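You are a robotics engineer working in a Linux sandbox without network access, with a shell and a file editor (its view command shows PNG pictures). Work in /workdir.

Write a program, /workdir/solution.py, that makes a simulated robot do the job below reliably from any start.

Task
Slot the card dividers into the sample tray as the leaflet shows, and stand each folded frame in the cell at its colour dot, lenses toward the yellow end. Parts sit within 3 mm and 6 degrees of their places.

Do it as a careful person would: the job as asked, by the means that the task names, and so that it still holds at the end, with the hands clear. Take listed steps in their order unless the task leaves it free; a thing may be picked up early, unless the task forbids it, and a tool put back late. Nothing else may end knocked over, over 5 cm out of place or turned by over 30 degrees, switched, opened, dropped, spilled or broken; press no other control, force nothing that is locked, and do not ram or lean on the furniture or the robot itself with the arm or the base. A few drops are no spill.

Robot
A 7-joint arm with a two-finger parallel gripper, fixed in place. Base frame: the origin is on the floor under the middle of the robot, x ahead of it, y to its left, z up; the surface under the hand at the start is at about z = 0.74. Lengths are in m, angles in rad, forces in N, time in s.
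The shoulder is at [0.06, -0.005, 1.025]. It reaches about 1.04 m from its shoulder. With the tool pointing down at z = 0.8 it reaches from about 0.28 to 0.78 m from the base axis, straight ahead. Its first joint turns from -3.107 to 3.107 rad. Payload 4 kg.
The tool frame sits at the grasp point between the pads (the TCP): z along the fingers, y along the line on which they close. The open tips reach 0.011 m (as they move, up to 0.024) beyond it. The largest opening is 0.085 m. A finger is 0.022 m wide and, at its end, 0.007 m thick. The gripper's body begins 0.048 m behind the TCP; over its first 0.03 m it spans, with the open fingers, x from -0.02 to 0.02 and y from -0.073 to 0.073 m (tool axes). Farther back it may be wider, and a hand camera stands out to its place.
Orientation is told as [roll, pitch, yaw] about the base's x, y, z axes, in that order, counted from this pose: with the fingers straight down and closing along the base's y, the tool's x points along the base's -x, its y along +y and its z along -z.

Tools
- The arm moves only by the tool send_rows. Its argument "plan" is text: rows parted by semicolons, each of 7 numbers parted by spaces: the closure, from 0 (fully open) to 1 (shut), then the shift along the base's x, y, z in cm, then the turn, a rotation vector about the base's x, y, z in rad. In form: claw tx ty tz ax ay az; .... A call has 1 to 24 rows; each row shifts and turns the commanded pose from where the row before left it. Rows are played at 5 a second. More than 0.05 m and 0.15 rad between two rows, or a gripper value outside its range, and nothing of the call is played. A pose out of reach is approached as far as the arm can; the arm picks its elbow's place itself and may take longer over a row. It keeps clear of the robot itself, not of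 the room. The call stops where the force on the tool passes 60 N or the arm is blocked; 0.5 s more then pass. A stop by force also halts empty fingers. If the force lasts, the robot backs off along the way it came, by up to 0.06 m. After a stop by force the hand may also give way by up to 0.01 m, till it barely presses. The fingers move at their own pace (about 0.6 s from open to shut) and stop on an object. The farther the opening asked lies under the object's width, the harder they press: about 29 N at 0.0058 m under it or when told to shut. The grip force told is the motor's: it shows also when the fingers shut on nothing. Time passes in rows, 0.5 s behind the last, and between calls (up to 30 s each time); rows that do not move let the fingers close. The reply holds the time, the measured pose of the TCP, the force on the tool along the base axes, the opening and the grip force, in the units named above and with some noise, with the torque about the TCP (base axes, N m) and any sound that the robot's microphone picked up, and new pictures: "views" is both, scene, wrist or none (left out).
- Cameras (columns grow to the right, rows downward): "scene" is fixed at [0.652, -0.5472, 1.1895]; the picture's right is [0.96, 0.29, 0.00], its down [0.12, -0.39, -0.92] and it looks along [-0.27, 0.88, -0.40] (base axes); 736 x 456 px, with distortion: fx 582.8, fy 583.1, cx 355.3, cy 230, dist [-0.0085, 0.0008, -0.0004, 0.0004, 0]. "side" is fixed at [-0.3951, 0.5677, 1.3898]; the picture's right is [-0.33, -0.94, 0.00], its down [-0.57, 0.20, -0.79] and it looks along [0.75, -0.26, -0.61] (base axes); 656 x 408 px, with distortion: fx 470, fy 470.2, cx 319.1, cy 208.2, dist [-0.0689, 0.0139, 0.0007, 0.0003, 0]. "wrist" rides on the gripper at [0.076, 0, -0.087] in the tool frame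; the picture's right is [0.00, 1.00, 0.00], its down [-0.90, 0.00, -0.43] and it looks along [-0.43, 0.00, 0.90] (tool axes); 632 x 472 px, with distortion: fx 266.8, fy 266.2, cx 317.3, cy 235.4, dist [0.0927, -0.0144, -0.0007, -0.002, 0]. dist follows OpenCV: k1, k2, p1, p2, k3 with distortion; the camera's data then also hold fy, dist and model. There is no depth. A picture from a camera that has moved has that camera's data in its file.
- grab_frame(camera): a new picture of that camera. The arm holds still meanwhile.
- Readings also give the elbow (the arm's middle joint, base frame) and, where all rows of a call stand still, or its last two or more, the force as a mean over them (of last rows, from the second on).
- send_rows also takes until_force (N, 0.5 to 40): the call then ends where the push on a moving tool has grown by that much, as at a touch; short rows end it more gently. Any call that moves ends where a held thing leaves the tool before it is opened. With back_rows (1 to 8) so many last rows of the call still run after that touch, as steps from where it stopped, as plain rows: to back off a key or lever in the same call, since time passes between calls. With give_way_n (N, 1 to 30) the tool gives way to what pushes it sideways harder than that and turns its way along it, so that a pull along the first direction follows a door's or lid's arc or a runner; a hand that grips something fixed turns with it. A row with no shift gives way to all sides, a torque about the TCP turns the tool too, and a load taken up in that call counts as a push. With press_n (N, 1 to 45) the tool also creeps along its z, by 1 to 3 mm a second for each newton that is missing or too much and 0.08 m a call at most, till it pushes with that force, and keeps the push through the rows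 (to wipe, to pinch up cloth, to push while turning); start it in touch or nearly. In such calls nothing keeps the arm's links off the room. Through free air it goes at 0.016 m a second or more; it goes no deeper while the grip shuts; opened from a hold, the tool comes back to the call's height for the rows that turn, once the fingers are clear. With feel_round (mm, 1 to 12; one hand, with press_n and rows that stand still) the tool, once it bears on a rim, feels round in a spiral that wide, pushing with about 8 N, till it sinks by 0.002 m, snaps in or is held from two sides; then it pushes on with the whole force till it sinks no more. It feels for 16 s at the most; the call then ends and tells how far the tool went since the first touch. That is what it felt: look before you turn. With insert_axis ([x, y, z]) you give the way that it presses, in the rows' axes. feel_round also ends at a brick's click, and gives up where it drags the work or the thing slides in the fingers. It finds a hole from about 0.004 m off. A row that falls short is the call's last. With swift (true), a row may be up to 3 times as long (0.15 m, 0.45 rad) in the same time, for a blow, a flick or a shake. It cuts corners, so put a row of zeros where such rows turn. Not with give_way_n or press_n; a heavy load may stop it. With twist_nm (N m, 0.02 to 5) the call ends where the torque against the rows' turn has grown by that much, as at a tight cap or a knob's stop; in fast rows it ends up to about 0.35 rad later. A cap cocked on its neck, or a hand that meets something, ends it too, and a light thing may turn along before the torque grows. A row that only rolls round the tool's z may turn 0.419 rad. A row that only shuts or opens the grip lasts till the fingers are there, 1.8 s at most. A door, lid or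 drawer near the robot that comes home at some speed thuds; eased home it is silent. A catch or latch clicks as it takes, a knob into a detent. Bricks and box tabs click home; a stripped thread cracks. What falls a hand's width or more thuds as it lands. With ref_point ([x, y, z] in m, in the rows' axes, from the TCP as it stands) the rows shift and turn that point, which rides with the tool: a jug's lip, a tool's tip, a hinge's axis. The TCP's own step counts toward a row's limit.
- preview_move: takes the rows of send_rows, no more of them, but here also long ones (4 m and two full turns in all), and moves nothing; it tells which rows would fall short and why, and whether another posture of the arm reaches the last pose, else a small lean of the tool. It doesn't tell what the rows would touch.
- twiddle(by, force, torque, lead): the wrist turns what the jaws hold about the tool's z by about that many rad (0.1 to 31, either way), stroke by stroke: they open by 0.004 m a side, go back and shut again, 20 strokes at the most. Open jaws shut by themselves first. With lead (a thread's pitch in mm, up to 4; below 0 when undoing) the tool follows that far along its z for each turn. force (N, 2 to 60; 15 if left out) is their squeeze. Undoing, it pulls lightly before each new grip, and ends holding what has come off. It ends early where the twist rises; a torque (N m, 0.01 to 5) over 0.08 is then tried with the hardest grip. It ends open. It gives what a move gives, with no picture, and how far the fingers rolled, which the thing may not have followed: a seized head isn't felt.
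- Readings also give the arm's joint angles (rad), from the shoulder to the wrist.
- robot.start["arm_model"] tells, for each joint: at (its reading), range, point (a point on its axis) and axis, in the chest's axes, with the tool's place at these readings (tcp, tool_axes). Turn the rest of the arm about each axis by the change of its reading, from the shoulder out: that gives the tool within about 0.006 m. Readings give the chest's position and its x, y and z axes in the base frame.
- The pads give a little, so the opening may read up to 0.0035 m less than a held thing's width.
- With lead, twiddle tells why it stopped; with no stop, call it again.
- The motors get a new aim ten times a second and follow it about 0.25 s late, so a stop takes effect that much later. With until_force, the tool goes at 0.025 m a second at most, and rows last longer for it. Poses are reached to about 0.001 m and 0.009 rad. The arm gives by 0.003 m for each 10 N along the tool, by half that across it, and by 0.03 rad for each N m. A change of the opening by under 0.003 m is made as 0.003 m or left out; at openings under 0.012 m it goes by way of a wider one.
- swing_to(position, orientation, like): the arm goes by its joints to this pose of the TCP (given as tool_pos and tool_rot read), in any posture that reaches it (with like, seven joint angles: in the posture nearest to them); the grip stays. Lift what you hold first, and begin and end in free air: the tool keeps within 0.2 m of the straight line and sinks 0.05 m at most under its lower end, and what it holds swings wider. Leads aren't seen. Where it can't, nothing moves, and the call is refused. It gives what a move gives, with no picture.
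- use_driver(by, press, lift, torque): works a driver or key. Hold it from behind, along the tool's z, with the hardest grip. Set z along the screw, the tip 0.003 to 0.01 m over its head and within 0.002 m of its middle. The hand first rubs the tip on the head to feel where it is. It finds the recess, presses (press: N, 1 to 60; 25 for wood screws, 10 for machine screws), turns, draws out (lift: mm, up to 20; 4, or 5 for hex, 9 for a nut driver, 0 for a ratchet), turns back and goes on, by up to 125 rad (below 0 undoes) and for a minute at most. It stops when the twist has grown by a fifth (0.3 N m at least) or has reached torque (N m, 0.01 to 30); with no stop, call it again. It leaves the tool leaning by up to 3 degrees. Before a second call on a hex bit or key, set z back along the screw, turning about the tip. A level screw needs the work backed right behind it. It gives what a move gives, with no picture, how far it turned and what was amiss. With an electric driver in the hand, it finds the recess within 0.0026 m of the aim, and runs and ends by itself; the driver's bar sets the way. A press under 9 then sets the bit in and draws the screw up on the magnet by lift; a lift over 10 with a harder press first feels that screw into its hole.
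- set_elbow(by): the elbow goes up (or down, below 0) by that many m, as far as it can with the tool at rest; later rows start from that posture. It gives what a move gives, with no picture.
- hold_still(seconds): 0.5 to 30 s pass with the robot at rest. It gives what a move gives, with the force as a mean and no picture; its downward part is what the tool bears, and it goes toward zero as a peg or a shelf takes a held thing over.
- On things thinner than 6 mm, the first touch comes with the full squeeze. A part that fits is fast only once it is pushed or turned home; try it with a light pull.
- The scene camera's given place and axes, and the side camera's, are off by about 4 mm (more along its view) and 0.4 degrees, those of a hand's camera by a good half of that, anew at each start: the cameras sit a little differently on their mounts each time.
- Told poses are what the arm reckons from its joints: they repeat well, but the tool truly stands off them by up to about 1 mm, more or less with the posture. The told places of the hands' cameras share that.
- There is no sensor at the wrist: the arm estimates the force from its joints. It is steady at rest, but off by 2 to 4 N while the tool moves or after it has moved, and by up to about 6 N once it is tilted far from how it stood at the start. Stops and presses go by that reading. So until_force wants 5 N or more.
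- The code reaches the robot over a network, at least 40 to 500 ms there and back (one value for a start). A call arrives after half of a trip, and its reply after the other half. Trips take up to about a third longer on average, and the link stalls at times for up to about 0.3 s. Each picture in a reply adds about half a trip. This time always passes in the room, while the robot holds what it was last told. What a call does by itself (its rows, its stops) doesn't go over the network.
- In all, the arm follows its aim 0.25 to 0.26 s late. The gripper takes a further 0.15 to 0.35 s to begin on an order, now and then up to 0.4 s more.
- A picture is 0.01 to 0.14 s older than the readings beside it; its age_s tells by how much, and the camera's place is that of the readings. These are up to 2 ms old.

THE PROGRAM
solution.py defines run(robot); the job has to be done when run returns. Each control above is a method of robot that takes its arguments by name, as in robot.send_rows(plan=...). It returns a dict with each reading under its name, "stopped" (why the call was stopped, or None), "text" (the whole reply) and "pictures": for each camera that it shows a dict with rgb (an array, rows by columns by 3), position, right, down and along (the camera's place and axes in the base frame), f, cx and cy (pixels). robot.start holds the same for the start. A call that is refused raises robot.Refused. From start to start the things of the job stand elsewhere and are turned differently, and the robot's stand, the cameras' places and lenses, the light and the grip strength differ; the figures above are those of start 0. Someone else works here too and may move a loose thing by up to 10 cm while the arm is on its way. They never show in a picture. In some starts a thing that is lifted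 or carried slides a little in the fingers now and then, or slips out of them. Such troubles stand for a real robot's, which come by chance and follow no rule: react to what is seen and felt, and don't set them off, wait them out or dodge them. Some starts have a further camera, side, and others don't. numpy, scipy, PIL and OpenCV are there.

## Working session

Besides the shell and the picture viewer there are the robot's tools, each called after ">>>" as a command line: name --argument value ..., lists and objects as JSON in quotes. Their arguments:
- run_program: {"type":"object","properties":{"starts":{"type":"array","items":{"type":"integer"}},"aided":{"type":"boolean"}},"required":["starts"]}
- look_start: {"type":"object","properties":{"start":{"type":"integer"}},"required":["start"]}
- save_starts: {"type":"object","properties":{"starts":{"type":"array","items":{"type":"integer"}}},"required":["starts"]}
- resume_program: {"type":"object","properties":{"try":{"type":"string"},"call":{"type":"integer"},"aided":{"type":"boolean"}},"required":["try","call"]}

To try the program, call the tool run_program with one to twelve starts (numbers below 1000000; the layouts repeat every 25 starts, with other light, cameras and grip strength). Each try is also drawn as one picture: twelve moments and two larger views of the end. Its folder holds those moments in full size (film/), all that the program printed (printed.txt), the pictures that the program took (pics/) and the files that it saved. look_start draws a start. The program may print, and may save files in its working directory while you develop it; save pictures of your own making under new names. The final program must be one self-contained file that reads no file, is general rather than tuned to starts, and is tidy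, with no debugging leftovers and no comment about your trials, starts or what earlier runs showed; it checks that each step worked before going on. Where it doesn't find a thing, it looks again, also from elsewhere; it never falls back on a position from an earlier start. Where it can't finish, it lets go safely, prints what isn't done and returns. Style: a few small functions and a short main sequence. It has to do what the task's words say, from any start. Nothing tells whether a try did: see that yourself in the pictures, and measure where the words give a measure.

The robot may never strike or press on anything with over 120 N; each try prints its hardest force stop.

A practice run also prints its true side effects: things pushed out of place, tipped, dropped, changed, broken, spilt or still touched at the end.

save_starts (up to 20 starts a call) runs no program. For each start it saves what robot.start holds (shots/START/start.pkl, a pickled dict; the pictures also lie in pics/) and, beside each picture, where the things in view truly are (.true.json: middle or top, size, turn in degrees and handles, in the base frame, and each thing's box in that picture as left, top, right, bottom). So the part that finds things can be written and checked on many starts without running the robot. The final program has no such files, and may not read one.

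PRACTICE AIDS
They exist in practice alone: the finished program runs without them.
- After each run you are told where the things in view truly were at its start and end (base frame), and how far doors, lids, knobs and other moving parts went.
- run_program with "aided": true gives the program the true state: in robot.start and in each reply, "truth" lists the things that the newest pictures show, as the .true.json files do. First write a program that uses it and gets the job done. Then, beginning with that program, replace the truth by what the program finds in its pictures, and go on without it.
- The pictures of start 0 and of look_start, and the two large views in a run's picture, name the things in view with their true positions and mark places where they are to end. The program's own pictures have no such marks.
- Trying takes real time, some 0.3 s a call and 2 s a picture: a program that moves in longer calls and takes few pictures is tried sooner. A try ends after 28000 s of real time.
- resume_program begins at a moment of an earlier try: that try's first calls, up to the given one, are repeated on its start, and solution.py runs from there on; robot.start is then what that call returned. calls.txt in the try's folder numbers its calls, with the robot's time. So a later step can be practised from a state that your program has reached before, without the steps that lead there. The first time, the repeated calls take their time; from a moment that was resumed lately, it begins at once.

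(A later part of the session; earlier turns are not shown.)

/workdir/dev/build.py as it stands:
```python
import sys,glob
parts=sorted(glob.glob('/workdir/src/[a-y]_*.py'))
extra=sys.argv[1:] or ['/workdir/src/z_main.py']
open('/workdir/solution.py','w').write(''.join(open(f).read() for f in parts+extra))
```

```bash
cd /workdir && cat src/f_bench.py src/f_room.py src/f_stray.py
```

```text
# ---------------------------------------------------------------- where things are

NUDGES = [pose(x * MM, y * MM) for x, y in ((0, 0), (0, 12), (0, -12), (12, 0), (-12, 0))]


class Bench:
    """Keeps the things' poses and the cards in them, and looks for a thing that is not where it was."""

    def __init__(self, arm):
        self.arm, self.poses, self.headings, self.views, self.dots = arm, {}, {}, [], []
        self.searches = dict.fromkeys(SHAPES, 0)
        self.cards = {"tray": [], "long holder": [(LONG_CARD, pose(0, y, FLOOR)) for y in LONG_SLOTS],
                      "short holder": [(SHORT_CARD, pose(0, y, FLOOR)) for y in SHORT_SLOTS]}

    def scene(self, name):
        """A tray or holder with its cards."""
        T = self.locate(name)
        return [(SHAPES[name], T)] + [(card, T @ place) for card, place in self.cards[name]]

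    def obstacles(self, views):
        """All that is known to stand on the bench; the tray and the holders are measured anew where they show."""
        for name in self.cards:
            (shape, T), *cards = self.scene(name)
            found = best(fit(views, shape, T @ nudge, cards) for nudge in NUDGES)
            if found.share > 0.6 and found.count > 100:
                self.poses[name] = slid(T, found.pose)
        return [(GUIDES, self.locate("tray"))] + [part for name in self.cards for part in self.scene(name)] + [
            (BULK if name in FRAMES else SHAPES[name], T) for name, T in self.poses.items() if name not in self.cards]

    def survey(self, attempt):
        """Pictures of the whole bench from above the leaflet, from another side at each attempt."""
        arm, self.views = self.arm, []
        radius, turn = ((0.55, np.pi / 2), (0.6, -np.pi / 2), (0.55, 2.3))[attempt % 3]
        first, last = -0.7 - 0.6 * attempt, LEFTMOST
        if "tray" in self.poses:
            first, last = np.minimum(polar(self.poses["tray"])[0] + np.array([-1.25, 0.95]), LEFTMOST)
        arm.travel(from_polar(min(polar(arm.aim)[0], LEFTMOST), radius, SURVEY_HEIGHT, turn))
        for azimuth in np.linspace(first, last, int((last - first) / 0.33) + 2):
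            arm.arc((azimuth, radius, SURVEY_HEIGHT, turn, 0, 0))
            self.views.append(arm.look())

    def take_stock(self):
        """Spots the things whose poses are not known; a holder looks alike both ways round, and keeps its heading."""
        for name, T in spot(self.views).items():
            if "holder" in name and T[:3, 0] @ self.headings.setdefault(name, T[:3, 0]) < 0:
                T = T @ pose(yaw=np.pi)
            self.poses.setdefault(name, T)

    def locate(self, name):
        """A thing's pose; where it is not known, the whole bench is searched."""
        for attempt in range(3):
            if name not in self.poses and self.searches[name] < 6:
                self.searches[name] += 1
                self.survey(attempt)
                self.take_stock()
                if name in FRAMES and name not in self.poses:
                    self.seek_on_top(name)
        if name not in self.poses:
            raise Trouble(f"the {name}{' frame' * (name in FRAMES)} was not found")
        return self.poses[name]

    def seek_on_top(self, colour):
        """Searches the newest survey for a frame that has fallen on the short holder or on the dividers."""
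        for name, top in (("short holder", HOLDER_TOP), ("tray", FLOOR + CARD_HEIGHT)):
            if name in self.poses:
                T = raised(self.poses[name], top) @ FACE_DOWN
                view = min(self.views, key=lambda view: norm(view.eye - T[:3, 3]))
                found = fit_frame(view, FRAMES[colour], T, self.scene(name), LYING_ANYWHERE, 4000)
                if found.share > 0.5:
                    self.poses[colour] = slid(T, found.pose)

    def measure(self, name, view, others=()):
        """Fits a thing near its last pose; tells whether it is there, and else forgets that pose."""
        T = self.poses[name]
        if name in FRAMES:
            scene = [part for other in self.cards if other in self.poses for part in self.scene(other)]
            found = fit_frame(view, FRAMES[name], T, scene, leeway(T))
            if found.share < 0.42 and upright(T):
                T = T @ TOPPLED
                found = fit_frame(view, FRAMES[name], T, scene, LYING)
        else:
            scene = [*self.scene(name)[1:], *others]
            found = best([fit([view], SHAPES[name], T, scene), fit([view], SHAPES[name], T, scene, reaches=(3, 2, 2))])
        there = found.share > 0.42 and found.count > 30 and (name in FRAMES or found.ends > 0.3)
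        if there:
            self.poses[name] = slid(T, found.pose)
        else:
            del self.poses[name]
        return there

    def visit(self, name, stance, held=None):
        """Takes the hand to a pose given in the tray's or a holder's frame, and measures that from there."""
        for _ in range(3):
            self.arm.travel(self.locate(name) @ stance)
            view = self.arm.look()
            if self.measure(name, view, [(held[0], view.hand @ held[1])] if held else []):
                return view
        raise Trouble(f"the {name} did not show where it was")

    def easiest(self, name, stances):
        return min(stances, key=lambda stance: effort(self.locate(name) @ stance))

    def get_ready(self):
        """Finds the tray, the camera's true mount and the colours of the dots."""
        arm, views = self.arm, []
        arm.unwind()
        self.poses.clear()
        azimuth, radius = polar(self.locate("tray"))[:2]
        for turn in (1.7, 0, -1.7):
            arm.travel(from_polar(azimuth, min(radius, SAFE_RADIUS), TABLE + 0.2, turn))
            views.append(arm.look())
        mount, tray = calibrate(views, self.poses["tray"])
        if min(fit([view], TRAY, tray, reaches=(2,)).share for view in views) < 0.6:
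            raise Trouble("the pictures of the tray do not agree")
        for view in self.views:
            view.camera = view.hand @ mount
        arm.mount, self.poses = mount, {"tray": slid(self.poses["tray"], tray)}
        self.take_stock()
        stances = [pose(*TRAY.dots.mean(0), yaw) @ pose(0.05, 0, 0.11) for yaw in CROSSWISE]
        self.dots = read_dots(self.visit("tray", self.easiest("tray", stances)), self.poses["tray"])


# ---------------------------------------------------------------- room for the fingers and for a sliding card

# The tip and the back of a finger, with its links and the gripper's body behind it.
WEDGE = MM * np.array([(x * wide, out, up) for x in np.linspace(-1, 1, 9) for wide, out, up in [(11, 0, 0)] + [
    (11 if up < 35 else 19 if up < 90 else 45, np.clip(2.5 + 0.55 * up, 7, 54), up) for up in range(0, 150, 3)]])


def clearance(points, scene):
    """How near points come to the bench or to a thing on it."""
    gap = points[:, 2].min() - TABLE
    for shape, T in scene:
        own = apply(inv(T), points)
        gap = min(gap, *(np.maximum(low - own, own - high).max(1).min() for low, high, _ in shape.boxes))
    return gap


def has_room(hand, opening, scene):
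    """Whether the hand is clear of everything."""
    finger = WEDGE + [0, opening / 2, -tip_depth(opening)]
    return all(clearance(apply(hand, finger * [1, side, 1]), scene) > MM for side in (1, -1))


def heights(points, scene):
    """The height of the topmost thing at each point."""
    top = np.full(points.shape[:-1], TABLE)
    for shape, T in scene:
        own = apply(inv(T), points)[..., :2]
        for low, high, _ in shape.boxes:
            top = np.maximum(top, (T[2, 3] + high[2]) * ((own > low[:2]) & (own < high[:2])).all(-1))
    return top


def level(T):
    return pose(*T[:3, 3], yaw_of(T))


def slide(card, stops, scene):
    """The poses of a lying card as it slides from stop to stop and off things, or none where it runs into one."""
    along = np.arange(2 * MM - card.half, card.half - 2 * MM, 1.8 * MM)
    face, slopes = np.stack(np.meshgrid(along, [-12 * MM, 0, 12 * MM], 0), -1), np.linspace(-0.4, 0.4, 161)
    places, poses, underside = [level(stops[0])], [], np.inf
    for T in stops[1:]:
        start, whole = places[-1], pose_step(inv(places[-1]) @ level(T))
        count = int((norm(whole[:2]) + card.half * abs(whole[5])) / (4 * MM)) + 1
        places += [start @ step_pose(whole * (k + 1) / count) for k in range(count)]
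    for T, top in zip(places, heights(np.array([apply(T, face) for T in places]), scene).max(1)[..., 0]):
        if (top > underside + 2.5 * MM).any():
            return None
        middles = (top - slopes[:, None] * along).max(1)
        z, slope = middles.min(), slopes[middles.argmin()]
        underside = z + slope * along
        poses.append(pose(*T[:2, 3], z + MM, yaw_of(T), -np.arctan(slope)))
    return poses


# ---------------------------------------------------------------- a card that has fallen

FLAT = pose(0, CARD_HEIGHT / 2, roll=np.pi / 2)         # a lying card, about its centre
SPAN = 40 * MM      # of the fingers as they stand a card up at a wall
# Their way (mm): from the wall, over the floor, and how far one finger is ahead of the other and above it.
# That one lifts the card's near edge a little; then the other takes over below it, and the card rides up.
HANDOVER = np.array([(-28, 0, 4, 0), (-24.5, 3, 4, 6), (-20, 3, -2, 6), (-13, 13, -2, 6), (-6, 17, -2, 6),
                     (10, 9, -2, 6)]) * MM

# The hand in a card's axes, the opening to come with, and how far shutting rolls the card about its foot.
Pinch = namedtuple("Pinch", "pose opening roll cost")
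# The fingers' opening, the hand's poses from where it comes down, and whether it slides on what is there.
Push = namedtuple("Push", "opening hands grazing")


def pinches(card, steep):
    """Ways to take a card by its faces, over its top edge. A steep finger lifts that surely only near the middle."""
    for along, roll, depth, lean in product(np.linspace(-1, 1, 15), np.radians(range(-50, 51, 5)),
                                            np.array([12, 9, 6, 4]) * MM, (0, -1, 1)):
        sure = max(36, 52 - 20 * abs(along)) if depth > 8 * MM else 47 - 25 * abs(along)
        if steep or abs(roll) < np.radians(sure):
            x, opening = along * (card.half - 2 * MM), max(13 * MM, 2 * CARD_HEIGHT * abs(np.sin(roll)) + 7 * MM)
            tips = pose(z=CARD_HEIGHT * np.cos(roll) - depth, pitch=lean * 0.04 / (card.half + abs(x)))
            yield Pinch(pose(x, roll=roll) @ tips @ pose(z=tip_depth(opening)), opening, roll,
                        2 * abs(roll) - 100 * depth + 0.4 * abs(lean) + 0.5 * abs(along))


def pushers(stops, opening):
    """The hand's poses that put the fingers' lower front edge at each of the stops, whose y points ahead."""
    ways = ([T @ pose(0, -11 * MM, tip_depth(opening), yaw) for T in stops] for yaw in CROSSWISE)
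    return min(ways, key=lambda hands: effort(hands[0]))


class Stray:
    """Picks up a fallen card. It is only ever taken by its faces, so it may have to be slid or stood up first."""

    def __init__(self, bench, card, near):
        self.bench, self.arm, self.card, self.near = bench, bench.arm, card, near
        self.pinches, self.views, self.scene, self.missed = [], [], [], []

    def find(self):
        """Looks at the place from three sides; where no card shows there, from higher up and farther round."""
        high = False
        for _ in range(5):
            guess, self.views = self.near @ CENTRE, []
            azimuth, radius = polar(guess)[:2]
            for turn in np.array([1.7, 0, -1.7]) * (1 if polar(self.arm.aim)[3] > 0 else -1):
                aside, z = (0.1 * turn, 0.32) if high else (0, 0.17)
                out = min(radius, SAFE_RADIUS) if high or turn else radius
                self.arm.travel(from_polar(azimuth + aside, out, TABLE + z, turn))
                self.views.append(self.arm.look())
            self.scene = self.bench.obstacles(self.views)
            found = fit_loose_card(self.views, self.card, self.near, self.scene, FAR_FLUNG if high else DROPPED)
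            there = found.share > 0.5 and found.count > 100
            self.near = found.pose if there else self.near
            if there and not high and norm((self.near @ CENTRE - guess)[:2, 3]) < 0.04:
                return self.near
            high = not there
        raise Trouble("the fallen card was not found")

    def best_pinch(self, T):
        """The best pinch that has room, with the card's pose for it and whether that has the foot for its top."""
        options, poses = [], np.array([pinch.pose for pinch in self.pinches])
        tips = np.array([[(0, side * (pinch.opening / 2 + 7 * MM), -tip_depth(pinch.opening), 1) for side in (1, -1)]
                         for pinch in self.pinches]) @ poses.transpose(0, 2, 1)
        for by_foot, flip in product((False, True), FLIPS):
            P = T @ (FOOT_UP if by_foot else pose()) @ flip
            hands, ends = P @ poses, apply(P, tips[..., :3])
            likely = (hands[:, 2, 2] > 0.55) & (ends[..., 2] > heights(ends, self.scene) + MM).all(1)
            for missed in self.missed:
                likely &= (norm((hands - missed)[:, :3, 3], axis=1) > 0.025) | (hands[:, :3, 2] @ missed[:3, 2] < 0.9)
            options += [(3 * by_foot + pinch.cost + effort(P @ pinch.pose), P, pinch, by_foot)
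                        for pinch in compress(self.pinches, likely)]
        for _, P, pinch, by_foot in sorted(options, key=lambda option: option[0]):
            hand = P @ pinch.pose
            if NEAREST < stretch(hand) < REACH and all(
                    has_room(hand, opening, self.scene) for opening in (pinch.opening, pinch.opening / 2, 2 * MM)):
                return P, pinch, by_foot
        return None

    def take(self, T, pinch):
        """Comes in along the fingers after a close look, and shuts them; gives the card's pose in the hand."""
        arm, back = self.arm, pose(z=0.03)
        self.missed.append(T @ pinch.pose)
        arm.open_to(pinch.opening)
        arm.travel(T @ pinch.pose @ back)
        self.views.append(arm.look())
        found = fit(self.views, self.card, T, self.scene, TUMBLED, (5, 3, 2))
        if found.share < 0.62:
            found = fit_loose_card(self.views, self.card, T, self.scene, DROPPED)
            if norm(pose_step(inv(T) @ found.pose)[3:]) > 0.25:
                self.near = found.pose
                raise Trouble("the fallen card did not lie as it seemed")
        T = flattened(found.pose)
        arm.trim(T @ pinch.pose @ back, FINE)
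        arm.touch(arm.aim @ inv(back))
        arm.grip(1 * MM, 5 * MM)
        self.missed.clear()
        return inv(arm.hand) @ T @ pose(roll=pinch.roll)

    def can_push(self, hands, opening):
        """Whether the hand has the room and the reach for the first stretch of a push."""
        return all(effort(T) < 1.5 and has_room(raised(T, 1.5 * MM), opening, self.scene)
                   for T in np.linspace(hands[0], hands[1], 9))

    def lengthwise(self, path):
        """A push on the card's end that takes it along a path, or none."""
        ahead = np.sign((inv(path[0]) @ path[-1])[0, 3])
        end = level(path[0] @ pose(-ahead * self.card.half)) @ pose(yaw=-ahead * np.pi / 2)
        way = np.outer(np.arange(-27 * MM, norm((path[-1] - path[0])[:2, 3]), MM), [0, 1, 0])
        tops = heights(apply(end, way), self.scene) - end[2, 3]
        grazing = tops[:22].max() > max(tops.max() - 0.5 * MM, -7 * MM)
        z = max(tops.max() + 0.7 * MM * (not grazing), -5 * MM)
        for opening, aside in np.array([(12, 0), (0, 0), (0, -3), (0, 3)]) * MM:
            hands = pushers([end @ pose(aside, y, z) for y in (-5 * MM, way[-1, 1])], opening)
            far = max(hands, key=stretch)
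            lean = inv(far) @ leaned(far, TIP)
            hands = [raised(T @ lean, 12 * MM * norm(lean[:2, 2])) for T in hands]
            if z < 0.5 * MM and self.can_push(hands, opening):
                return Push(opening, hands, grazing)
        return None

    def walls(self, flat):
        """The foot of each wall that faces a lying card, with y pointing into it."""
        sides = [(self.bench.poses["tray"] @ pose(z=FLOOR) @ flip, -0.04, 0.04, RAIL - 5 * MM) for flip in FLIPS]
        for name, yaw in product(self.bench.cards, np.arange(4) * np.pi / 2):
            own = apply(pose(yaw=-yaw), SHAPES[name].points)
            sides.append((self.bench.poses[name] @ pose(yaw=yaw), own[:, 0].min(), own[:, 0].max(), own[:, 1].min()))
        for T, left, right, front in sides:
            own = inv(T) @ flat
            if left + 0.03 < own[0, 3] < right - 0.03 and own[1, 3] < front and abs(own[0, 0]) > 0.65:
                yield T @ pose(own[0, 3], front)

    def standing_up(self, flat, wall):
        """A push that sweeps the card to a wall and lifts its near edge till it stands there, or none."""
        own = inv(wall) @ flat
        path = slide(self.card, [flat, wall @ pose(0, -15.5 * MM, yaw=np.pi * (own[0, 0] < 0))], self.scene)
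        if not path or abs(path[-1][2, 3] - wall[2, 3]) > 2 * MM or not self.best_pinch(wall @ pose(0, -MM)):
            return None
        behind = own[1, 3] - (CARD_HEIGHT / 2 + (SPAN / 2 + 11 * MM) * abs(own[1, 0])) / abs(own[0, 0]) - 5 * MM
        hands = pushers([wall @ pose(0, y, z, ahead / (SPAN + 7 * MM), -above / (SPAN + 7 * MM))
                         for y, z, ahead, above in [(behind, *HANDOVER[0, 1:]), *HANDOVER]], SPAN)
        return Push(SPAN, hands, True) if self.can_push(hands, SPAN) else None

    def best_push(self, T):
        """The push that gets the card to where it overhangs enough, or on its way to stand at a wall; or none."""
        flat, options = (T if T[2, 1] > 0 else T @ FLIPS[1]) @ inv(FLAT), []
        for by in np.arange(-15, 16) * 0.012:
            path = slide(self.card, [flat, level(flat) @ pose(by)], self.scene) if by else [flat]
            first = path and by and self.lengthwise(path)
            if first or not by:
                options += [(abs(by), path[-1], first, None)] * bool(by) + [
                    (0.1 + 2 * abs(by) + norm((wall - path[-1])[:2, 3]) + 0.15 * ((inv(wall) @ path[-1])[0, 0] < 0),
                     path[-1], first, wall) for wall in self.walls(path[-1])]
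        for _, end, first, wall in sorted(options, key=lambda option: option[0]):
            then = self.best_pinch(end @ FLAT) if wall is None else self.standing_up(end, wall)
            if then:
                self.near = end @ FLAT if first else wall
                return first or then
        return None

    def next_move(self, T):
        """A pinch, or else a push that leads to one; a steep pinch is the last resort."""
        for steep in (False, True):
            self.pinches = list(pinches(self.card, steep))
            move = self.best_pinch(T) or self.best_push(T)
            if move:
                return move
        self.missed.clear()
        raise Trouble("the fallen card lies out of the fingers' reach")

    def shift(self, push):
        """Comes down beside the card, feeling for what lies under it, and pushes."""
        arm, start = self.arm, push.hands[0]
        arm.open_to(push.opening)
        arm.travel(raised(start, 0.035))
        arm.trim(raised(start, 0.035), np.array([0.7, 0.7, 1.2, 5, 8, 12]) * MM)
        arm.feel(raised(arm.aim, -0.035 - 4 * MM * push.grazing))
        if arm.hand[2, 3] > start[2, 3] + 4 * MM:
            raise Trouble("something was in the way")
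        off = pose(*(arm.aim - start)[:2, 3], (arm.hand[2, 3] - start[2, 3] - 0.8 * MM) * push.grazing)
        arm.line(*[off @ hand for hand in push.hands], step=4 * MM, until_force=20)
        arm.lift(0.03)
```

```bash
cd /workdir && cat src/g_cards.py src/h_frames.py src/z_main.py; cat dev/aid.py; cat dev/check.py
```

```text
# ---------------------------------------------------------------- the dividers

IN_SLOT = np.array([3, 2, 0.3, 3, 2, 8]) * MM
IN_FINGERS = np.array([0.05, 2, 0.5, 5, 5, 10]) * MM
UNSEATED = np.array([2, 1, 10, 30, 60, 5]) * MM
# A card's way into its seat, leg by leg (mm): its shift along, the heights of the end under the camera and of the
# far end, and that one's shift aside. A long card's near end goes in and to the wall; the far end feels for its slot.
WAYS_IN = {SHORT_CARD: [[(0, 32, 32, 0)], [(0, 0.5, 0.5, 0)]],
           LONG_CARD: [[(2, 21, 31, 0)], [(2, 10, 20, 0)], [(-2, 10, 20, 0)],
                       [(-2, 10, 14.5 - k / 2, 2.5 * side) for k, side in enumerate((0, 1, 1, 0, -1, -1, 0))]
                       + [(-2, 8, 8, 0)]]}


class Divider:
    """A card that goes from its holder into one of the tray's seats (its ways round in the same slots)."""

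    def __init__(self, bench, name, card, holder, seats):
        self.bench, self.arm, self.name = bench, bench.arm, name
        self.card, self.half, self.holder, self.seats = card, card.half, holder, seats
        self.seat, self.held, self.stray = seats[0], None, None

    def grip(self, pitch=0.0, tips=11.5 * MM):
        """The hand in the card's frame, where the camera looks straight down on the card's end."""
        return pose(87 * MM - self.half, 0, tips + 11 * MM * np.sin(pitch), pitch=pitch) @ pose(z=TIP)

    def choose(self, places):
        """The easiest of the places to take the card at, with a grip that also suits a seat."""
        tray = self.bench.locate("tray")
        options = product(places, np.radians(range(0, 26, 2)), self.seats)
        T, pitch, self.seat = min(options, key=lambda o: effort(raised(o[0] @ self.grip(o[1]), 0.02))
                                  + effort(tray @ o[2] @ self.grip(o[1])) + 3 * o[1])
        return T, self.grip(pitch)

    def pinch(self, T, grip):
        """Takes the standing card by its faces."""
        self.arm.trim(leaned(T @ grip, TIP))
        self.arm.grip(1 * MM, 4 * MM)
        self.held = inv(self.arm.hand) @ T

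    def take(self):
        """Takes the next card from the holder."""
        bench, arm, left = self.bench, self.arm, self.bench.cards[self.holder]
        holder = bench.locate(self.holder)
        T, grip = self.choose([holder @ left[0][1] @ flip for flip in FLIPS])
        arm.open_to(20 * MM)
        bench.visit(self.holder, raised(inv(holder) @ T @ grip, 0.07))
        T = bench.poses[self.holder] @ inv(holder) @ T
        arm.trim(leaned(raised(T @ grip, 0.025)))
        found = fit([arm.look()], self.card, T, bench.scene(self.holder)[:1], IN_SLOT, (5, 3, 2))
        if found.share > 0.43:
            self.pinch(slid(T, found.pose), grip)
        else:
            self.stray = Stray(bench, self.card, T)
        left.pop(0)

    def recover(self):
        """Gets the fallen card back into the fingers, top edge up."""
        for _ in range(5):
            move = self.stray.next_move(self.stray.find())
            if isinstance(move, Push):
                self.stray.shift(move)
                continue
            T, pinch, by_foot = move
            self.held = self.stray.take(T, pinch)
            self.arm.lift(0.06)
            if not by_foot:
                return self.regrip()
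            self.turn_over()
        raise Trouble("the fallen card could not be picked up")

    def turn_over(self):
        """Lays a card that is held by its foot across the tray, where its top edge can be reached."""
        arm, tray = self.arm, self.bench.locate("tray")
        places = [tray @ pose(self.seat[0, 3] + 15 * MM, 0, 0.05, yaw, roll=-yaw / 2) for yaw in CROSSWISE]
        T = min(places, key=lambda T: effort(T @ inv(self.held)) + stretch(T @ inv(self.held)))
        arm.travel(T @ inv(self.held))
        arm.feel(raised(arm.aim, -0.033))
        arm.release()
        self.stray.near, self.held = T, None

    def regrip(self):
        """Stands the held card on the long holder, and moves the loosened fingers along it to the usual grip."""
        bench, arm = self.bench, self.arm
        holder = bench.locate("long holder")
        T, grip = self.choose([holder @ pose(z=HOLDER_TOP) @ flip for flip in FLIPS])
        bench.visit("long holder", raised(inv(holder) @ T @ inv(self.held), 0.05), (self.card, self.held))
        T = bench.poses["long holder"] @ inv(holder) @ T
        arm.trim(raised(T @ inv(self.held), 0.025))
        arm.feel(raised(arm.aim, -0.035))
        arm.open_to(13 * MM)
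        arm.line(T @ grip, step=0.01)
        self.pinch(T, grip)

    def in_hand(self, view, held, reaches):
        """Measures how the card sits in the fingers: by its sides, then by where its top edge ends."""
        T = fit([view], self.card, view.hand @ held, self.bench.scene("tray"), IN_FINGERS, reaches).pose
        along = np.arange(14, -14, -0.1) * MM
        top = np.array([[x - self.half, 0, CARD_HEIGHT] for x in along])
        colours = sample(view.rgb, view.project(apply(T, top))[None])[0]
        change = norm(colours[8:] - colours[:-8], axis=1)
        first = np.argmax(change > 25)
        return inv(view.hand) @ T @ pose(along[4 + first + change[first:first + 10].argmax()] if first else 0)

    def over_seat(self, stop):
        """The card's pose at a stop on its way in."""
        along, near, far, aside = np.array(stop) * MM
        end = pose(along - self.half, 0, near, aside / 2 / self.half, (near - far) / 2 / self.half)
        return self.bench.poses["tray"] @ self.seat @ end @ pose(self.half)

    def insert(self):
        """Lines the held card up with its seat, lowers it in and lets go."""
        bench, arm, card, seat, held, way = self.bench, self.arm, self.card, self.seat, self.held, WAYS_IN[self.card]
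        view = bench.visit("tray", pose(0, -0.7 * seat[1, 3]) @ seat @ pose(0.035, 0, 0.06) @ inv(held), (card, held))
        for reaches in ((14, 8, 4, 2), (3, 2)):
            held = self.in_hand(view, held, reaches)
            over = leaned(self.over_seat(way[0][0]) @ inv(held), -held[2, 3])
            if len(reaches) > 2:
                arm.line(over)
                view = arm.look()
                if not bench.measure("tray", view, [(card, view.hand @ held)]):
                    raise Trouble("the tray did not show where it was")
        arm.trim(over, np.array([0.35, 0.65, 1.2, 12, 6, 5]) * MM)
        for before, leg in zip(way, way[1:]):
            arm.feel(*[self.over_seat(stop) @ inv(self.over_seat(before[-1])) @ arm.aim for stop in leg])
        arm.open_to(13 * MM)
        arm.lift(0.05)

    def move(self):
        if self.held is not None:
            self.stray, self.held = Stray(self.bench, self.card, self.arm.held_at @ self.held), None
        if self.stray is None:
            self.take()
        if self.stray is not None:
            self.recover()
        self.arm.lift(0.05)
        self.insert()

    def is_home(self):
        """Looks at the seat from its side, for a card with both ends down."""
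        bench, seat = self.bench, self.seat
        view = bench.visit("tray", bench.easiest("tray", [seat @ pose(z=0.1, yaw=yaw) for yaw in CROSSWISE]))
        home = bench.poses["tray"] @ seat
        guesses = [pose(z=(a + b) / 2, pitch=(a - b) / 2 / self.half) for a in (0, 15 * MM) for b in (0, 15 * MM)]
        found = best(fit([view], self.card, home @ T, bench.scene("tray"), UNSEATED, (6, 4, 2)) for T in guesses)
        ends = apply(inv(home) @ found.pose, np.array([[-1, 0, 0], [1, 0, 0]]) * self.half)
        if found.share < 0.55 or found.count < 40 or abs(ends[:, 2]).max() > 3.5 * MM:
            return False
        bench.cards["tray"].append((self.card, seat))
        return True


def dividers(bench):
    """The long dividers go in first, and the short ones across them."""
    return [Divider(bench, f"long divider {n + 1}", LONG_CARD, "long holder", [pose(0, y, FLOOR, np.pi)])
            for n, y in enumerate((RAIL, -RAIL))] + [
            Divider(bench, f"short divider {n + 1}", SHORT_CARD, "short holder",
                    [pose((n - 2) * PITCH, 0, FLOOR, yaw) for yaw in CROSSWISE]) for n in range(5)]


# ---------------------------------------------------------------- the frames

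LOOSE = np.array([5, 3, 3, 200, 100, 120]) * MM
IN_CELL = np.array([6, 6, 0.5, 2, 2, 100]) * MM
HOVER = 33 * MM         # a frame is set down from this height
SKEW = np.radians(-2)   # of the fingers on a frame, between its bridge and its slanting outer temple

# The hand in a frame's axes, the opening to come with, and how the frame rests when it is set down.
Grip = namedtuple("Grip", "pose opening rest")


def bridge_grip(T, target):
    """For a standing frame: one finger before the bridge and one behind the temples, as upright as reach allows."""
    def hand(flip, pitch, roll):
        return MIDDLE @ pose(yaw=SKEW, roll=roll) @ pose(yaw=flip, pitch=pitch) @ pose(z=TIP - 9 * MM)

    options = [(flip, pitch, roll) for flip in (0, np.pi) for pitch in np.radians(range(-28, 29, 2))
               for roll in np.radians(range(-24, 25, 3))]
    return Grip(hand(*min(options, key=lambda o: effort(T @ hand(*o)) + 2.5 * o[1] ** 2 + 5 * o[2] ** 2
                          + min(1.5, effort(raised(target, HOVER) @ hand(*o[:2], 0))))), 33 * MM, STANDING)


def fallen_grip(T):
    """For a fallen frame: across a lens, leaning so that it can be set upright; out of reach, by both temples."""
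    hand = pose(-34.6 * MM, -7 * MM, 20.5 * MM, np.pi / 2, np.radians(74)) @ pose(11 * MM, 0, 18.3 * MM)
    if stretch(T @ hand @ pose(z=0.03)) < REACH:
        return Grip(hand, 63 * MM, STANDING)
    hands = [MIDDLE @ pose(roll=-np.pi / 2) @ pose(z=TIP - 3 * MM) @ flip for flip in FLIPS]
    return Grip(inv(T) @ leaned(min((T @ hand for hand in hands), key=effort), TIP - 8 * MM), 16 * MM, FACE_DOWN)


class Frame:
    """A frame that goes into the cell at its dot, with its lenses toward the yellow end."""

    def __init__(self, bench, colour, index):
        self.bench, self.arm, self.colour, self.name = bench, bench.arm, colour, f"{colour} frame"
        self.cell = pose((index - 2.5) * PITCH - 8.3 * MM, 0, FLOOR, -np.pi / 2)
        self.off = None

    def pinch(self, T, grip, lift):
        """Comes down on the frame along the fingers and takes it; gives its pose in the hand."""
        arm, hand = self.arm, leaned(T @ grip.pose, TIP)
        over = leaned(hand @ pose(z=0.03), TIP)
        arm.open_to(grip.opening)
        arm.travel(over)
        arm.trim(over, FINE)
        arm.touch(hand @ inv(over) @ arm.aim)
        arm.grip(grip.opening - 15 * MM, grip.opening - 2 * MM)
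        held = inv(arm.hand) @ T
        arm.lift(lift)
        return held

    def in_hand(self, view, held, scene):
        """Measures how the frame sits in the fingers, which may have set it square to them."""
        found = fit_frame(view, FRAMES[self.colour], view.hand @ held, scene, LOOSE)
        return inv(view.hand) @ found.pose if found.share > 0.4 else held

    def take(self, target):
        """Takes the frame from where it stands or lies; gives its pose in the hand, and the grip."""
        bench, arm = self.bench, self.arm
        for _ in range(3):
            T = bench.locate(self.colour)
            grip = bridge_grip(T, target) if upright(T) else fallen_grip(T)
            arm.travel(min((raised(T @ grip.pose @ pose(0.03, y), 0.06) for y in (0.055, -0.055)), key=stretch))
            if bench.measure(self.colour, arm.look()) and upright(bench.poses[self.colour]) == upright(T):
                held = self.pinch(bench.poses[self.colour], grip, 0.06)
                return self.in_hand(arm.look(), held, ()), grip
        raise Trouble("it did not show where it was")

    def set_down(self, T, held, height=HOVER):
        """Lowers the held frame from a height until it rests, and lets go; held by a lens, it lands rims first."""
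        by_lens = abs(held[1, 0]) > 0.5
        lean = pose(roll=np.radians(4) * by_lens)
        self.arm.trim(leaned(raised(T @ lean @ inv(held), height), -held[2, 3]), FINE)
        self.arm.touch(raised(self.arm.aim, -height - 1 * MM), 20 * MM)    # landing on one end, it is pushed level
        self.arm.release(5 * MM if by_lens else 4 * MM)
        self.bench.poses[self.colour] = T

    def carry(self, held):
        """Carries the held frame into its cell."""
        bench = self.bench
        view = bench.visit("tray", raised(self.cell @ inv(held), 0.045))
        self.set_down(bench.poses["tray"] @ self.cell, self.in_hand(view, held, bench.scene("tray")))

    def stage(self, held, rest):
        """Sets the held frame on the empty short holder, with the hand over the edge, to take it afresh."""
        bench, arm, holder = self.bench, self.arm, self.bench.locate("short holder")
        others = [T for colour, T in bench.poses.items() if colour in FRAMES and colour != self.colour]
        if bench.cards["short holder"] or any(on_holder(T, holder) for T in others):
            raise Trouble("there is no free place to set it down")
        places = [holder @ pose(z=HOLDER_TOP, yaw=k * np.pi / 60) @ pose(0, 25 * MM) @ rest for k in range(120)]
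        T = min(places, key=lambda T: effort(raised(T @ inv(held), 0.045)) + abs(polar(T @ inv(held))[3]))
        arm.travel(raised(T @ inv(held), 0.045))
        self.set_down(T, self.in_hand(arm.look(), held, bench.scene("short holder")))

    def move(self):
        target = self.bench.locate("tray") @ self.cell
        if self.off is not None:
            grip = bridge_grip(target, target)._replace(opening=29 * MM)
            back = pose(0, max(0, 1.3 * MM - self.off[1, 3]))      # keeps the front finger off the divider
            return self.set_down(target, self.pinch(target @ back @ self.off, grip, 5 * MM), 5 * MM)
        for _ in range(4):
            held, grip = self.take(target)
            square = upright(held) and abs(held[1, 2]) < 0.14
            if square and stretch(raised(target @ inv(held), HOVER)) < REACH + 15 * MM:
                return self.carry(held)
            self.stage(held, grip.rest)
        return None

    def is_home(self):
        """Looks into the cell; keeps how far off the frame is, if it stands there."""
        bench, self.off = self.bench, None
        stances = [self.cell @ MIDDLE @ pose(yaw=yaw) @ pose(0.025, 0, 0.075) for yaw in CROSSWISE]
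        view = bench.visit("tray", bench.easiest("tray", stances))
        target = bench.poses["tray"] @ self.cell
        found = fit_frame(view, FRAMES[self.colour], target, bench.scene("tray"), IN_CELL)
        if found.share < 0.45:
            return False
        self.off = inv(target) @ slid(target, found.pose)
        return norm(self.off[:2, 3]) < 1.8 * MM and abs(yaw_of(self.off)) < np.radians(3)


# ---------------------------------------------------------------- the job

def attempt(arm, step):
    """Runs a step; gives its result, or else backs off and gives what went wrong."""
    try:
        return step(), None
    except (Trouble, arm.robot.Refused) as trouble:
        with suppress(Trouble, arm.robot.Refused):
            arm.back_off()
        return None, str(trouble)


def place(arm, parts):
    """Moves the parts in turn until each is seen at its place; gives the reasons for those that never are."""
    undone = dict.fromkeys(parts)
    for _ in range(6):
        for part in list(undone):
            undone[part] = attempt(arm, part.move)[1] or "it does not sit at its place"
            if attempt(arm, part.is_home)[0]:
                del undone[part]
    return undone


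def run(robot):
    arm = Arm(robot)
    bench = Bench(arm)
    if all(attempt(arm, bench.get_ready)[1] for _ in range(3)):
        print("Not done: nothing is placed, as the tray was not made out.")
        return
    frames = [Frame(bench, colour, index) for index, colour in enumerate(bench.dots)]
    undone = {}
    for parts in [[divider] for divider in dividers(bench)] + [frames]:
        undone |= dict.fromkeys(parts, "it has to wait for a divider") if undone else place(arm, parts)
    if not undone:
        undone = place(arm, [frame for frame in frames if not attempt(arm, frame.is_home)[0]])
    attempt(arm, lambda: arm.lift(0.1))
    for part, reason in undone.items():
        print(f"Not done: {part.name}: {reason}.")

# ================= development harness
import pickle,sys,traceback
np.set_printoptions(suppress=True,linewidth=200,precision=2)
def show(T): return np.r_[T[:3,3]*1000,np.degrees(Rotation.from_matrix(T[:3,:3]).as_euler('xyz'))]
LOG=[]; SPY=None
def P(*a): LOG.append(' '.join(str(x) for x in (SPY.n,len(SPY.log)-1,*a)))
def stack(): return '/'.join(f.name for f in traceback.extract_stack() if f.name in WATCH)
WATCH=set('survey locate get_ready visit take pinch insert inspect is_home in_hand carry stage set_down trim touch feel grip open_to lift travel back_off release shift recover find drag stand_up regrip turn_over'.split())
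class Spy:
    def __init__(s,robot):
        s.r=robot; s.start=robot.start; s.Refused=robot.Refused; s.log=[]; s.truth={}; s.last=robot.start; s.note(robot.start); s.n=0; s.now=[]; s.moves=[]; s.parts=[]
    def note(s,r):
        for t in r.get('truth') or []:
            if 'centre' in t and 'size' in t:
                for k in list(s.truth):
                    if k[0]==t['name'] and norm(np.subtract(k[1],t['centre']))<.012: del s.truth[k]
                s.truth[(t['name'],tuple(t['centre']))]=t
    def get(s,n): return [t for t in s.truth.values() if t['name']==n]
    def grab_frame(s,**k):
        r=s.r.grab_frame(**k); s.note(r); s.n+=1; s.now=r.get('truth') or []
        p=dict(r['pictures'][k['camera']]); p['rgb']=cv2.imencode('.png',p['rgb'])[1]
        s.log.append(dict(tag=stack(),pic=p,width=s.last['grip_width'],truth=r.get('truth'),call=s.n,cam=k['camera']))
        return r
    def __getattr__(s,name):
        def f(**k):
            try: r=getattr(s.r,name)(**k); s.n+=1
            except s.Refused as e: print('REFUSED',name,str(e)[:200]); raise
            if 'grip_width' in r:
                s.last=r; tag=stack()
                s.moves.append((s.n,tag,{k:r[k] for k in ('time_s','tool_pos','tool_rot','contact_force','grip_width','grasp_force','stopped','joint angles')}))
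                if 'short' in r['text']: P(tag,'SHORT',r['text'][:330].replace('\n',' '),r['joint angles'])
                if r['stopped'] or tag.endswith('insert/feel') or tag.endswith('touch') or tag.endswith('shift') or tag.endswith('feel') or tag.endswith('grip/open_to') or 'sound' in r['text'] or 'thud' in r['text']:
                    P(tag,'z %.1f F %s w %.1f %s'%(1000*(r['tool_pos'][2]-TABLE),r['contact_force'],r['grip_width']*1000,str(r['stopped'])[:110]),r.get('sound',''))
            return r
        return f
def tpose(t):
    T=pose(*t['centre'][:2],TABLE,np.radians(t['yaw']))
    if t['name']=='sample tray': T=T@pose(.004,.007)
    if t['name']=='short divider holder': T=T@pose(yaw=np.pi/2)
    if 'card' in t['name']: T=raised(T,t['foot_top_z'][0]-TABLE)
    if t['name']=='sample frame':
        T=raised(T,t['foot_top_z'][0]-TABLE)
        if t['tilt']>80 and t['foot_top_z'][1]-t['foot_top_z'][0]<.016: T=T@FACE_DOWN
    return T
NAMES={id(TRAY):('tray','sample tray'),id(LONG_CARD):('lcard','long card divider'),id(SHORT_CARD):('scard','short card divider'),id(LONG_HOLDER):('lhold','long divider holder'),id(SHORT_HOLDER):('shold','short divider holder'),**{id(w):(c,'sample frame') for c,w in FRAMES.items()}}
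_fit=fit; _best=best; _ff=fit_frame; QUIET=[0]
def note(shape,T,f):
    nm,tn=NAMES.get(id(shape),('?','?'))
    c=[t for t in SPY.now if t['name']==tn]; e=''
    if c:
        t=min(c,key=lambda t:norm((tpose(t)-f.pose)[:3,3])); d=show(inv(f.pose)@tpose(t)); e='true %.1f %.1f %.1f yaw %.1f tilt %d'%(*d[:3],(d[5]+90)%180-90,t['tilt'])
        if 'card' in nm:
            C=f.pose@CENTRE; t=min(c,key=lambda t:norm(t['centre']-C[:3,3])); e='true %s yaw %.1f tilt %.0f/%d'%(apply(inv(C),np.array(t['centre']))/MM,(t['yaw']-np.degrees(yaw_of(C))+90)%180-90,np.degrees(np.arccos(min(1,C[2,2]))),t['tilt'])
    SPY.log[-1].setdefault('fits',[]).append((nm,T,f.pose,f.share,f.ends,f.count))
    P(stack(),nm,'%.2f %.2f %d'%f[1:],'d',show(inv(T)@f.pose),e)
def fit(views,shape,T,*a,**k):
    f=_fit(views,shape,T,*a,**k)
    if not QUIET[0] and not stack().endswith('locate'): note(shape,T,f)
    return f
def fit_frame(view,frame,T,*a):
    QUIET[0]=1; f=_ff(view,frame,T,*a); QUIET[0]=0; note(frame,T,f); return f
_flc=fit_loose_card
def fit_loose_card(views,card,T,*a):
    SPY.log[-1]['loose']=(card is LONG_CARD,T,[([k for k,v in globals().items() if v is s and k.isupper()][0],Q) for s,Q in a[0]],a[1],dict(BENCH_.poses))
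    QUIET[0]=1; f=_flc(views,card,T,*a); QUIET[0]=0; note(card,T,f)
    print('FOUND %.2f %d'%(f.share,f.count),show(inv(BENCH_.poses['tray'])@f.pose@CENTRE).round().astype(int),LOG[-1].split('true')[-1]); return f
def _log(cls,name,what):
    f=getattr(cls,name)
    def g(self,*a): print(name.upper(),what(self,*a)); return f(self,*a)
    setattr(cls,name,g)
_log(Stray,'take',lambda s,T,p:'x %.0f roll %.0f d %.0f'%(p.pose[0,3]/MM,np.degrees(p.roll),28*np.cos(p.roll)+(tip_depth(p.opening)-(inv(pose(roll=p.roll))@p.pose)[2,3])/MM)+str(polar(T@p.pose)))
_log(Stray,'shift',lambda s,p:('STAND' if len(p.hands)>2 else 'ALONG',round(p.opening/MM),bool(p.grazing),*[show(inv(BENCH_.poses['tray'])@h)[:3].round().astype(int).tolist() for h in (p.hands[0],p.hands[1])]))
_log(Divider,'turn_over',lambda s:'')
_print=print
def print(*a): P('PRINT',*a); _print(SPY.n,len(SPY.log)-1,*a)
_Bench=Bench.__init__
def _init(self,arm):
    global BENCH_; BENCH_=self; _Bench(self,arm)
Bench.__init__=_init
_spot=spot
def spot(views):
    QUIET[0]=1; r=_spot(views); QUIET[0]=0; P('SPOT',{k:list(map(int,show(T))) for k,T in r.items()})
    if SPY.n>32 or len(r)<10: print('SEARCH',stack(),len(r),[k for k,T in r.items() if not upright(T)])
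    return r
_ti=Trouble.__init__
def _tinit(self,m): _ti(self,m); print('TROUBLE',stack(),m)
Trouble.__init__=_tinit
def _wrap(cls):
    mv,ih=cls.move,cls.is_home
    def move(self): P('MOVE',self.name); SPY.parts.append(self.name); return mv(self)
    def is_home(self):
        r=ih(self); (print if getattr(self,'stray',None) and r else P)('HOME',self.name,r); return r
    cls.move,cls.is_home=move,is_home
_wrap(Divider); _wrap(Frame)
_stage=Frame.stage
def _st(self,*a): print('STAGE',self.name); return _stage(self,*a)
Frame.stage=_st
_run=run
def run(robot):
    global SPY; SPY=Spy(robot)
    try: _run(SPY)
    finally:
        for t in SPY.now:
            if t.get('tilt',0)>12: _print('TILTED',t['name'],t['centre'],t['yaw'],t['tilt'],t['foot_top_z'])
        _print("again",[n for i,n in enumerate(SPY.parts) if n in SPY.parts[:i]],"dots",getattr(BENCH_,"dots",0)==list(FRAMES),"pics",len(SPY.log),"calls",SPY.n,"time",SPY.last["time_s"])
        open('log.txt','w').write('\n'.join(LOG)+'\n')
        pickle.dump(dict(log=SPY.log,truth=list(SPY.truth.values()),mount=BENCH_.arm.mount,moves=SPY.moves,start=SPY.start.get('truth'),poses=BENCH_.poses),open('log.pkl','wb'))
import sys,numpy as np
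# lines: start | tray x y yaw | 2 long x y yaw | 5 short | 6 frames   (mm, degrees)
for line in sys.stdin:
    if not line.strip(): continue
    n,*p=line.split('|'); tray,L,S,F=[np.array(q.split(),float).reshape(-1,3) for q in p]
    a=np.radians(tray[0,2]); R=np.array([[np.cos(a),-np.sin(a)],[np.sin(a),np.cos(a)]]); o=tray[0,:2]+R@[4,7]
    own=lambda P:(P[:,:2]-o)@R
    l=own(L); l=l[l[:,1].argsort()]-[[0,-74.3],[0,74.3]]
    s=own(S); s=s[s[:,0].argsort()]-[[(i-2)*49.7,0] for i in range(5)]
    f=own(F); f=f[f[:,0].argsort()]-[[(i-2.5)*49.7-8.5,0] for i in range(6)]
    w=lambda d,m:np.abs((d+m/2)%m-m/2).max()
    print(n,'long %.1f mm %d deg | short %.1f mm %d deg | frames %.1f mm %d deg'%(np.hypot(*l.T).max(),w(L[:,2]-tray[0,2],180),np.hypot(*s.T).max(),w(S[:,2]-tray[0,2]-90,180),np.hypot(*f.T).max(),w(F[:,2]-tray[0,2]+90,360)),'mean frame',f.mean(0).round(1))
```

```bash
cd /workdir && python3 dev/build.py src/z_main.py dev/aid.py && python3 -c "import ast;ast.parse(open('solution.py').read())" && ls runs | tail -3
```

```text
051_start119
051_start244
052_start244
```

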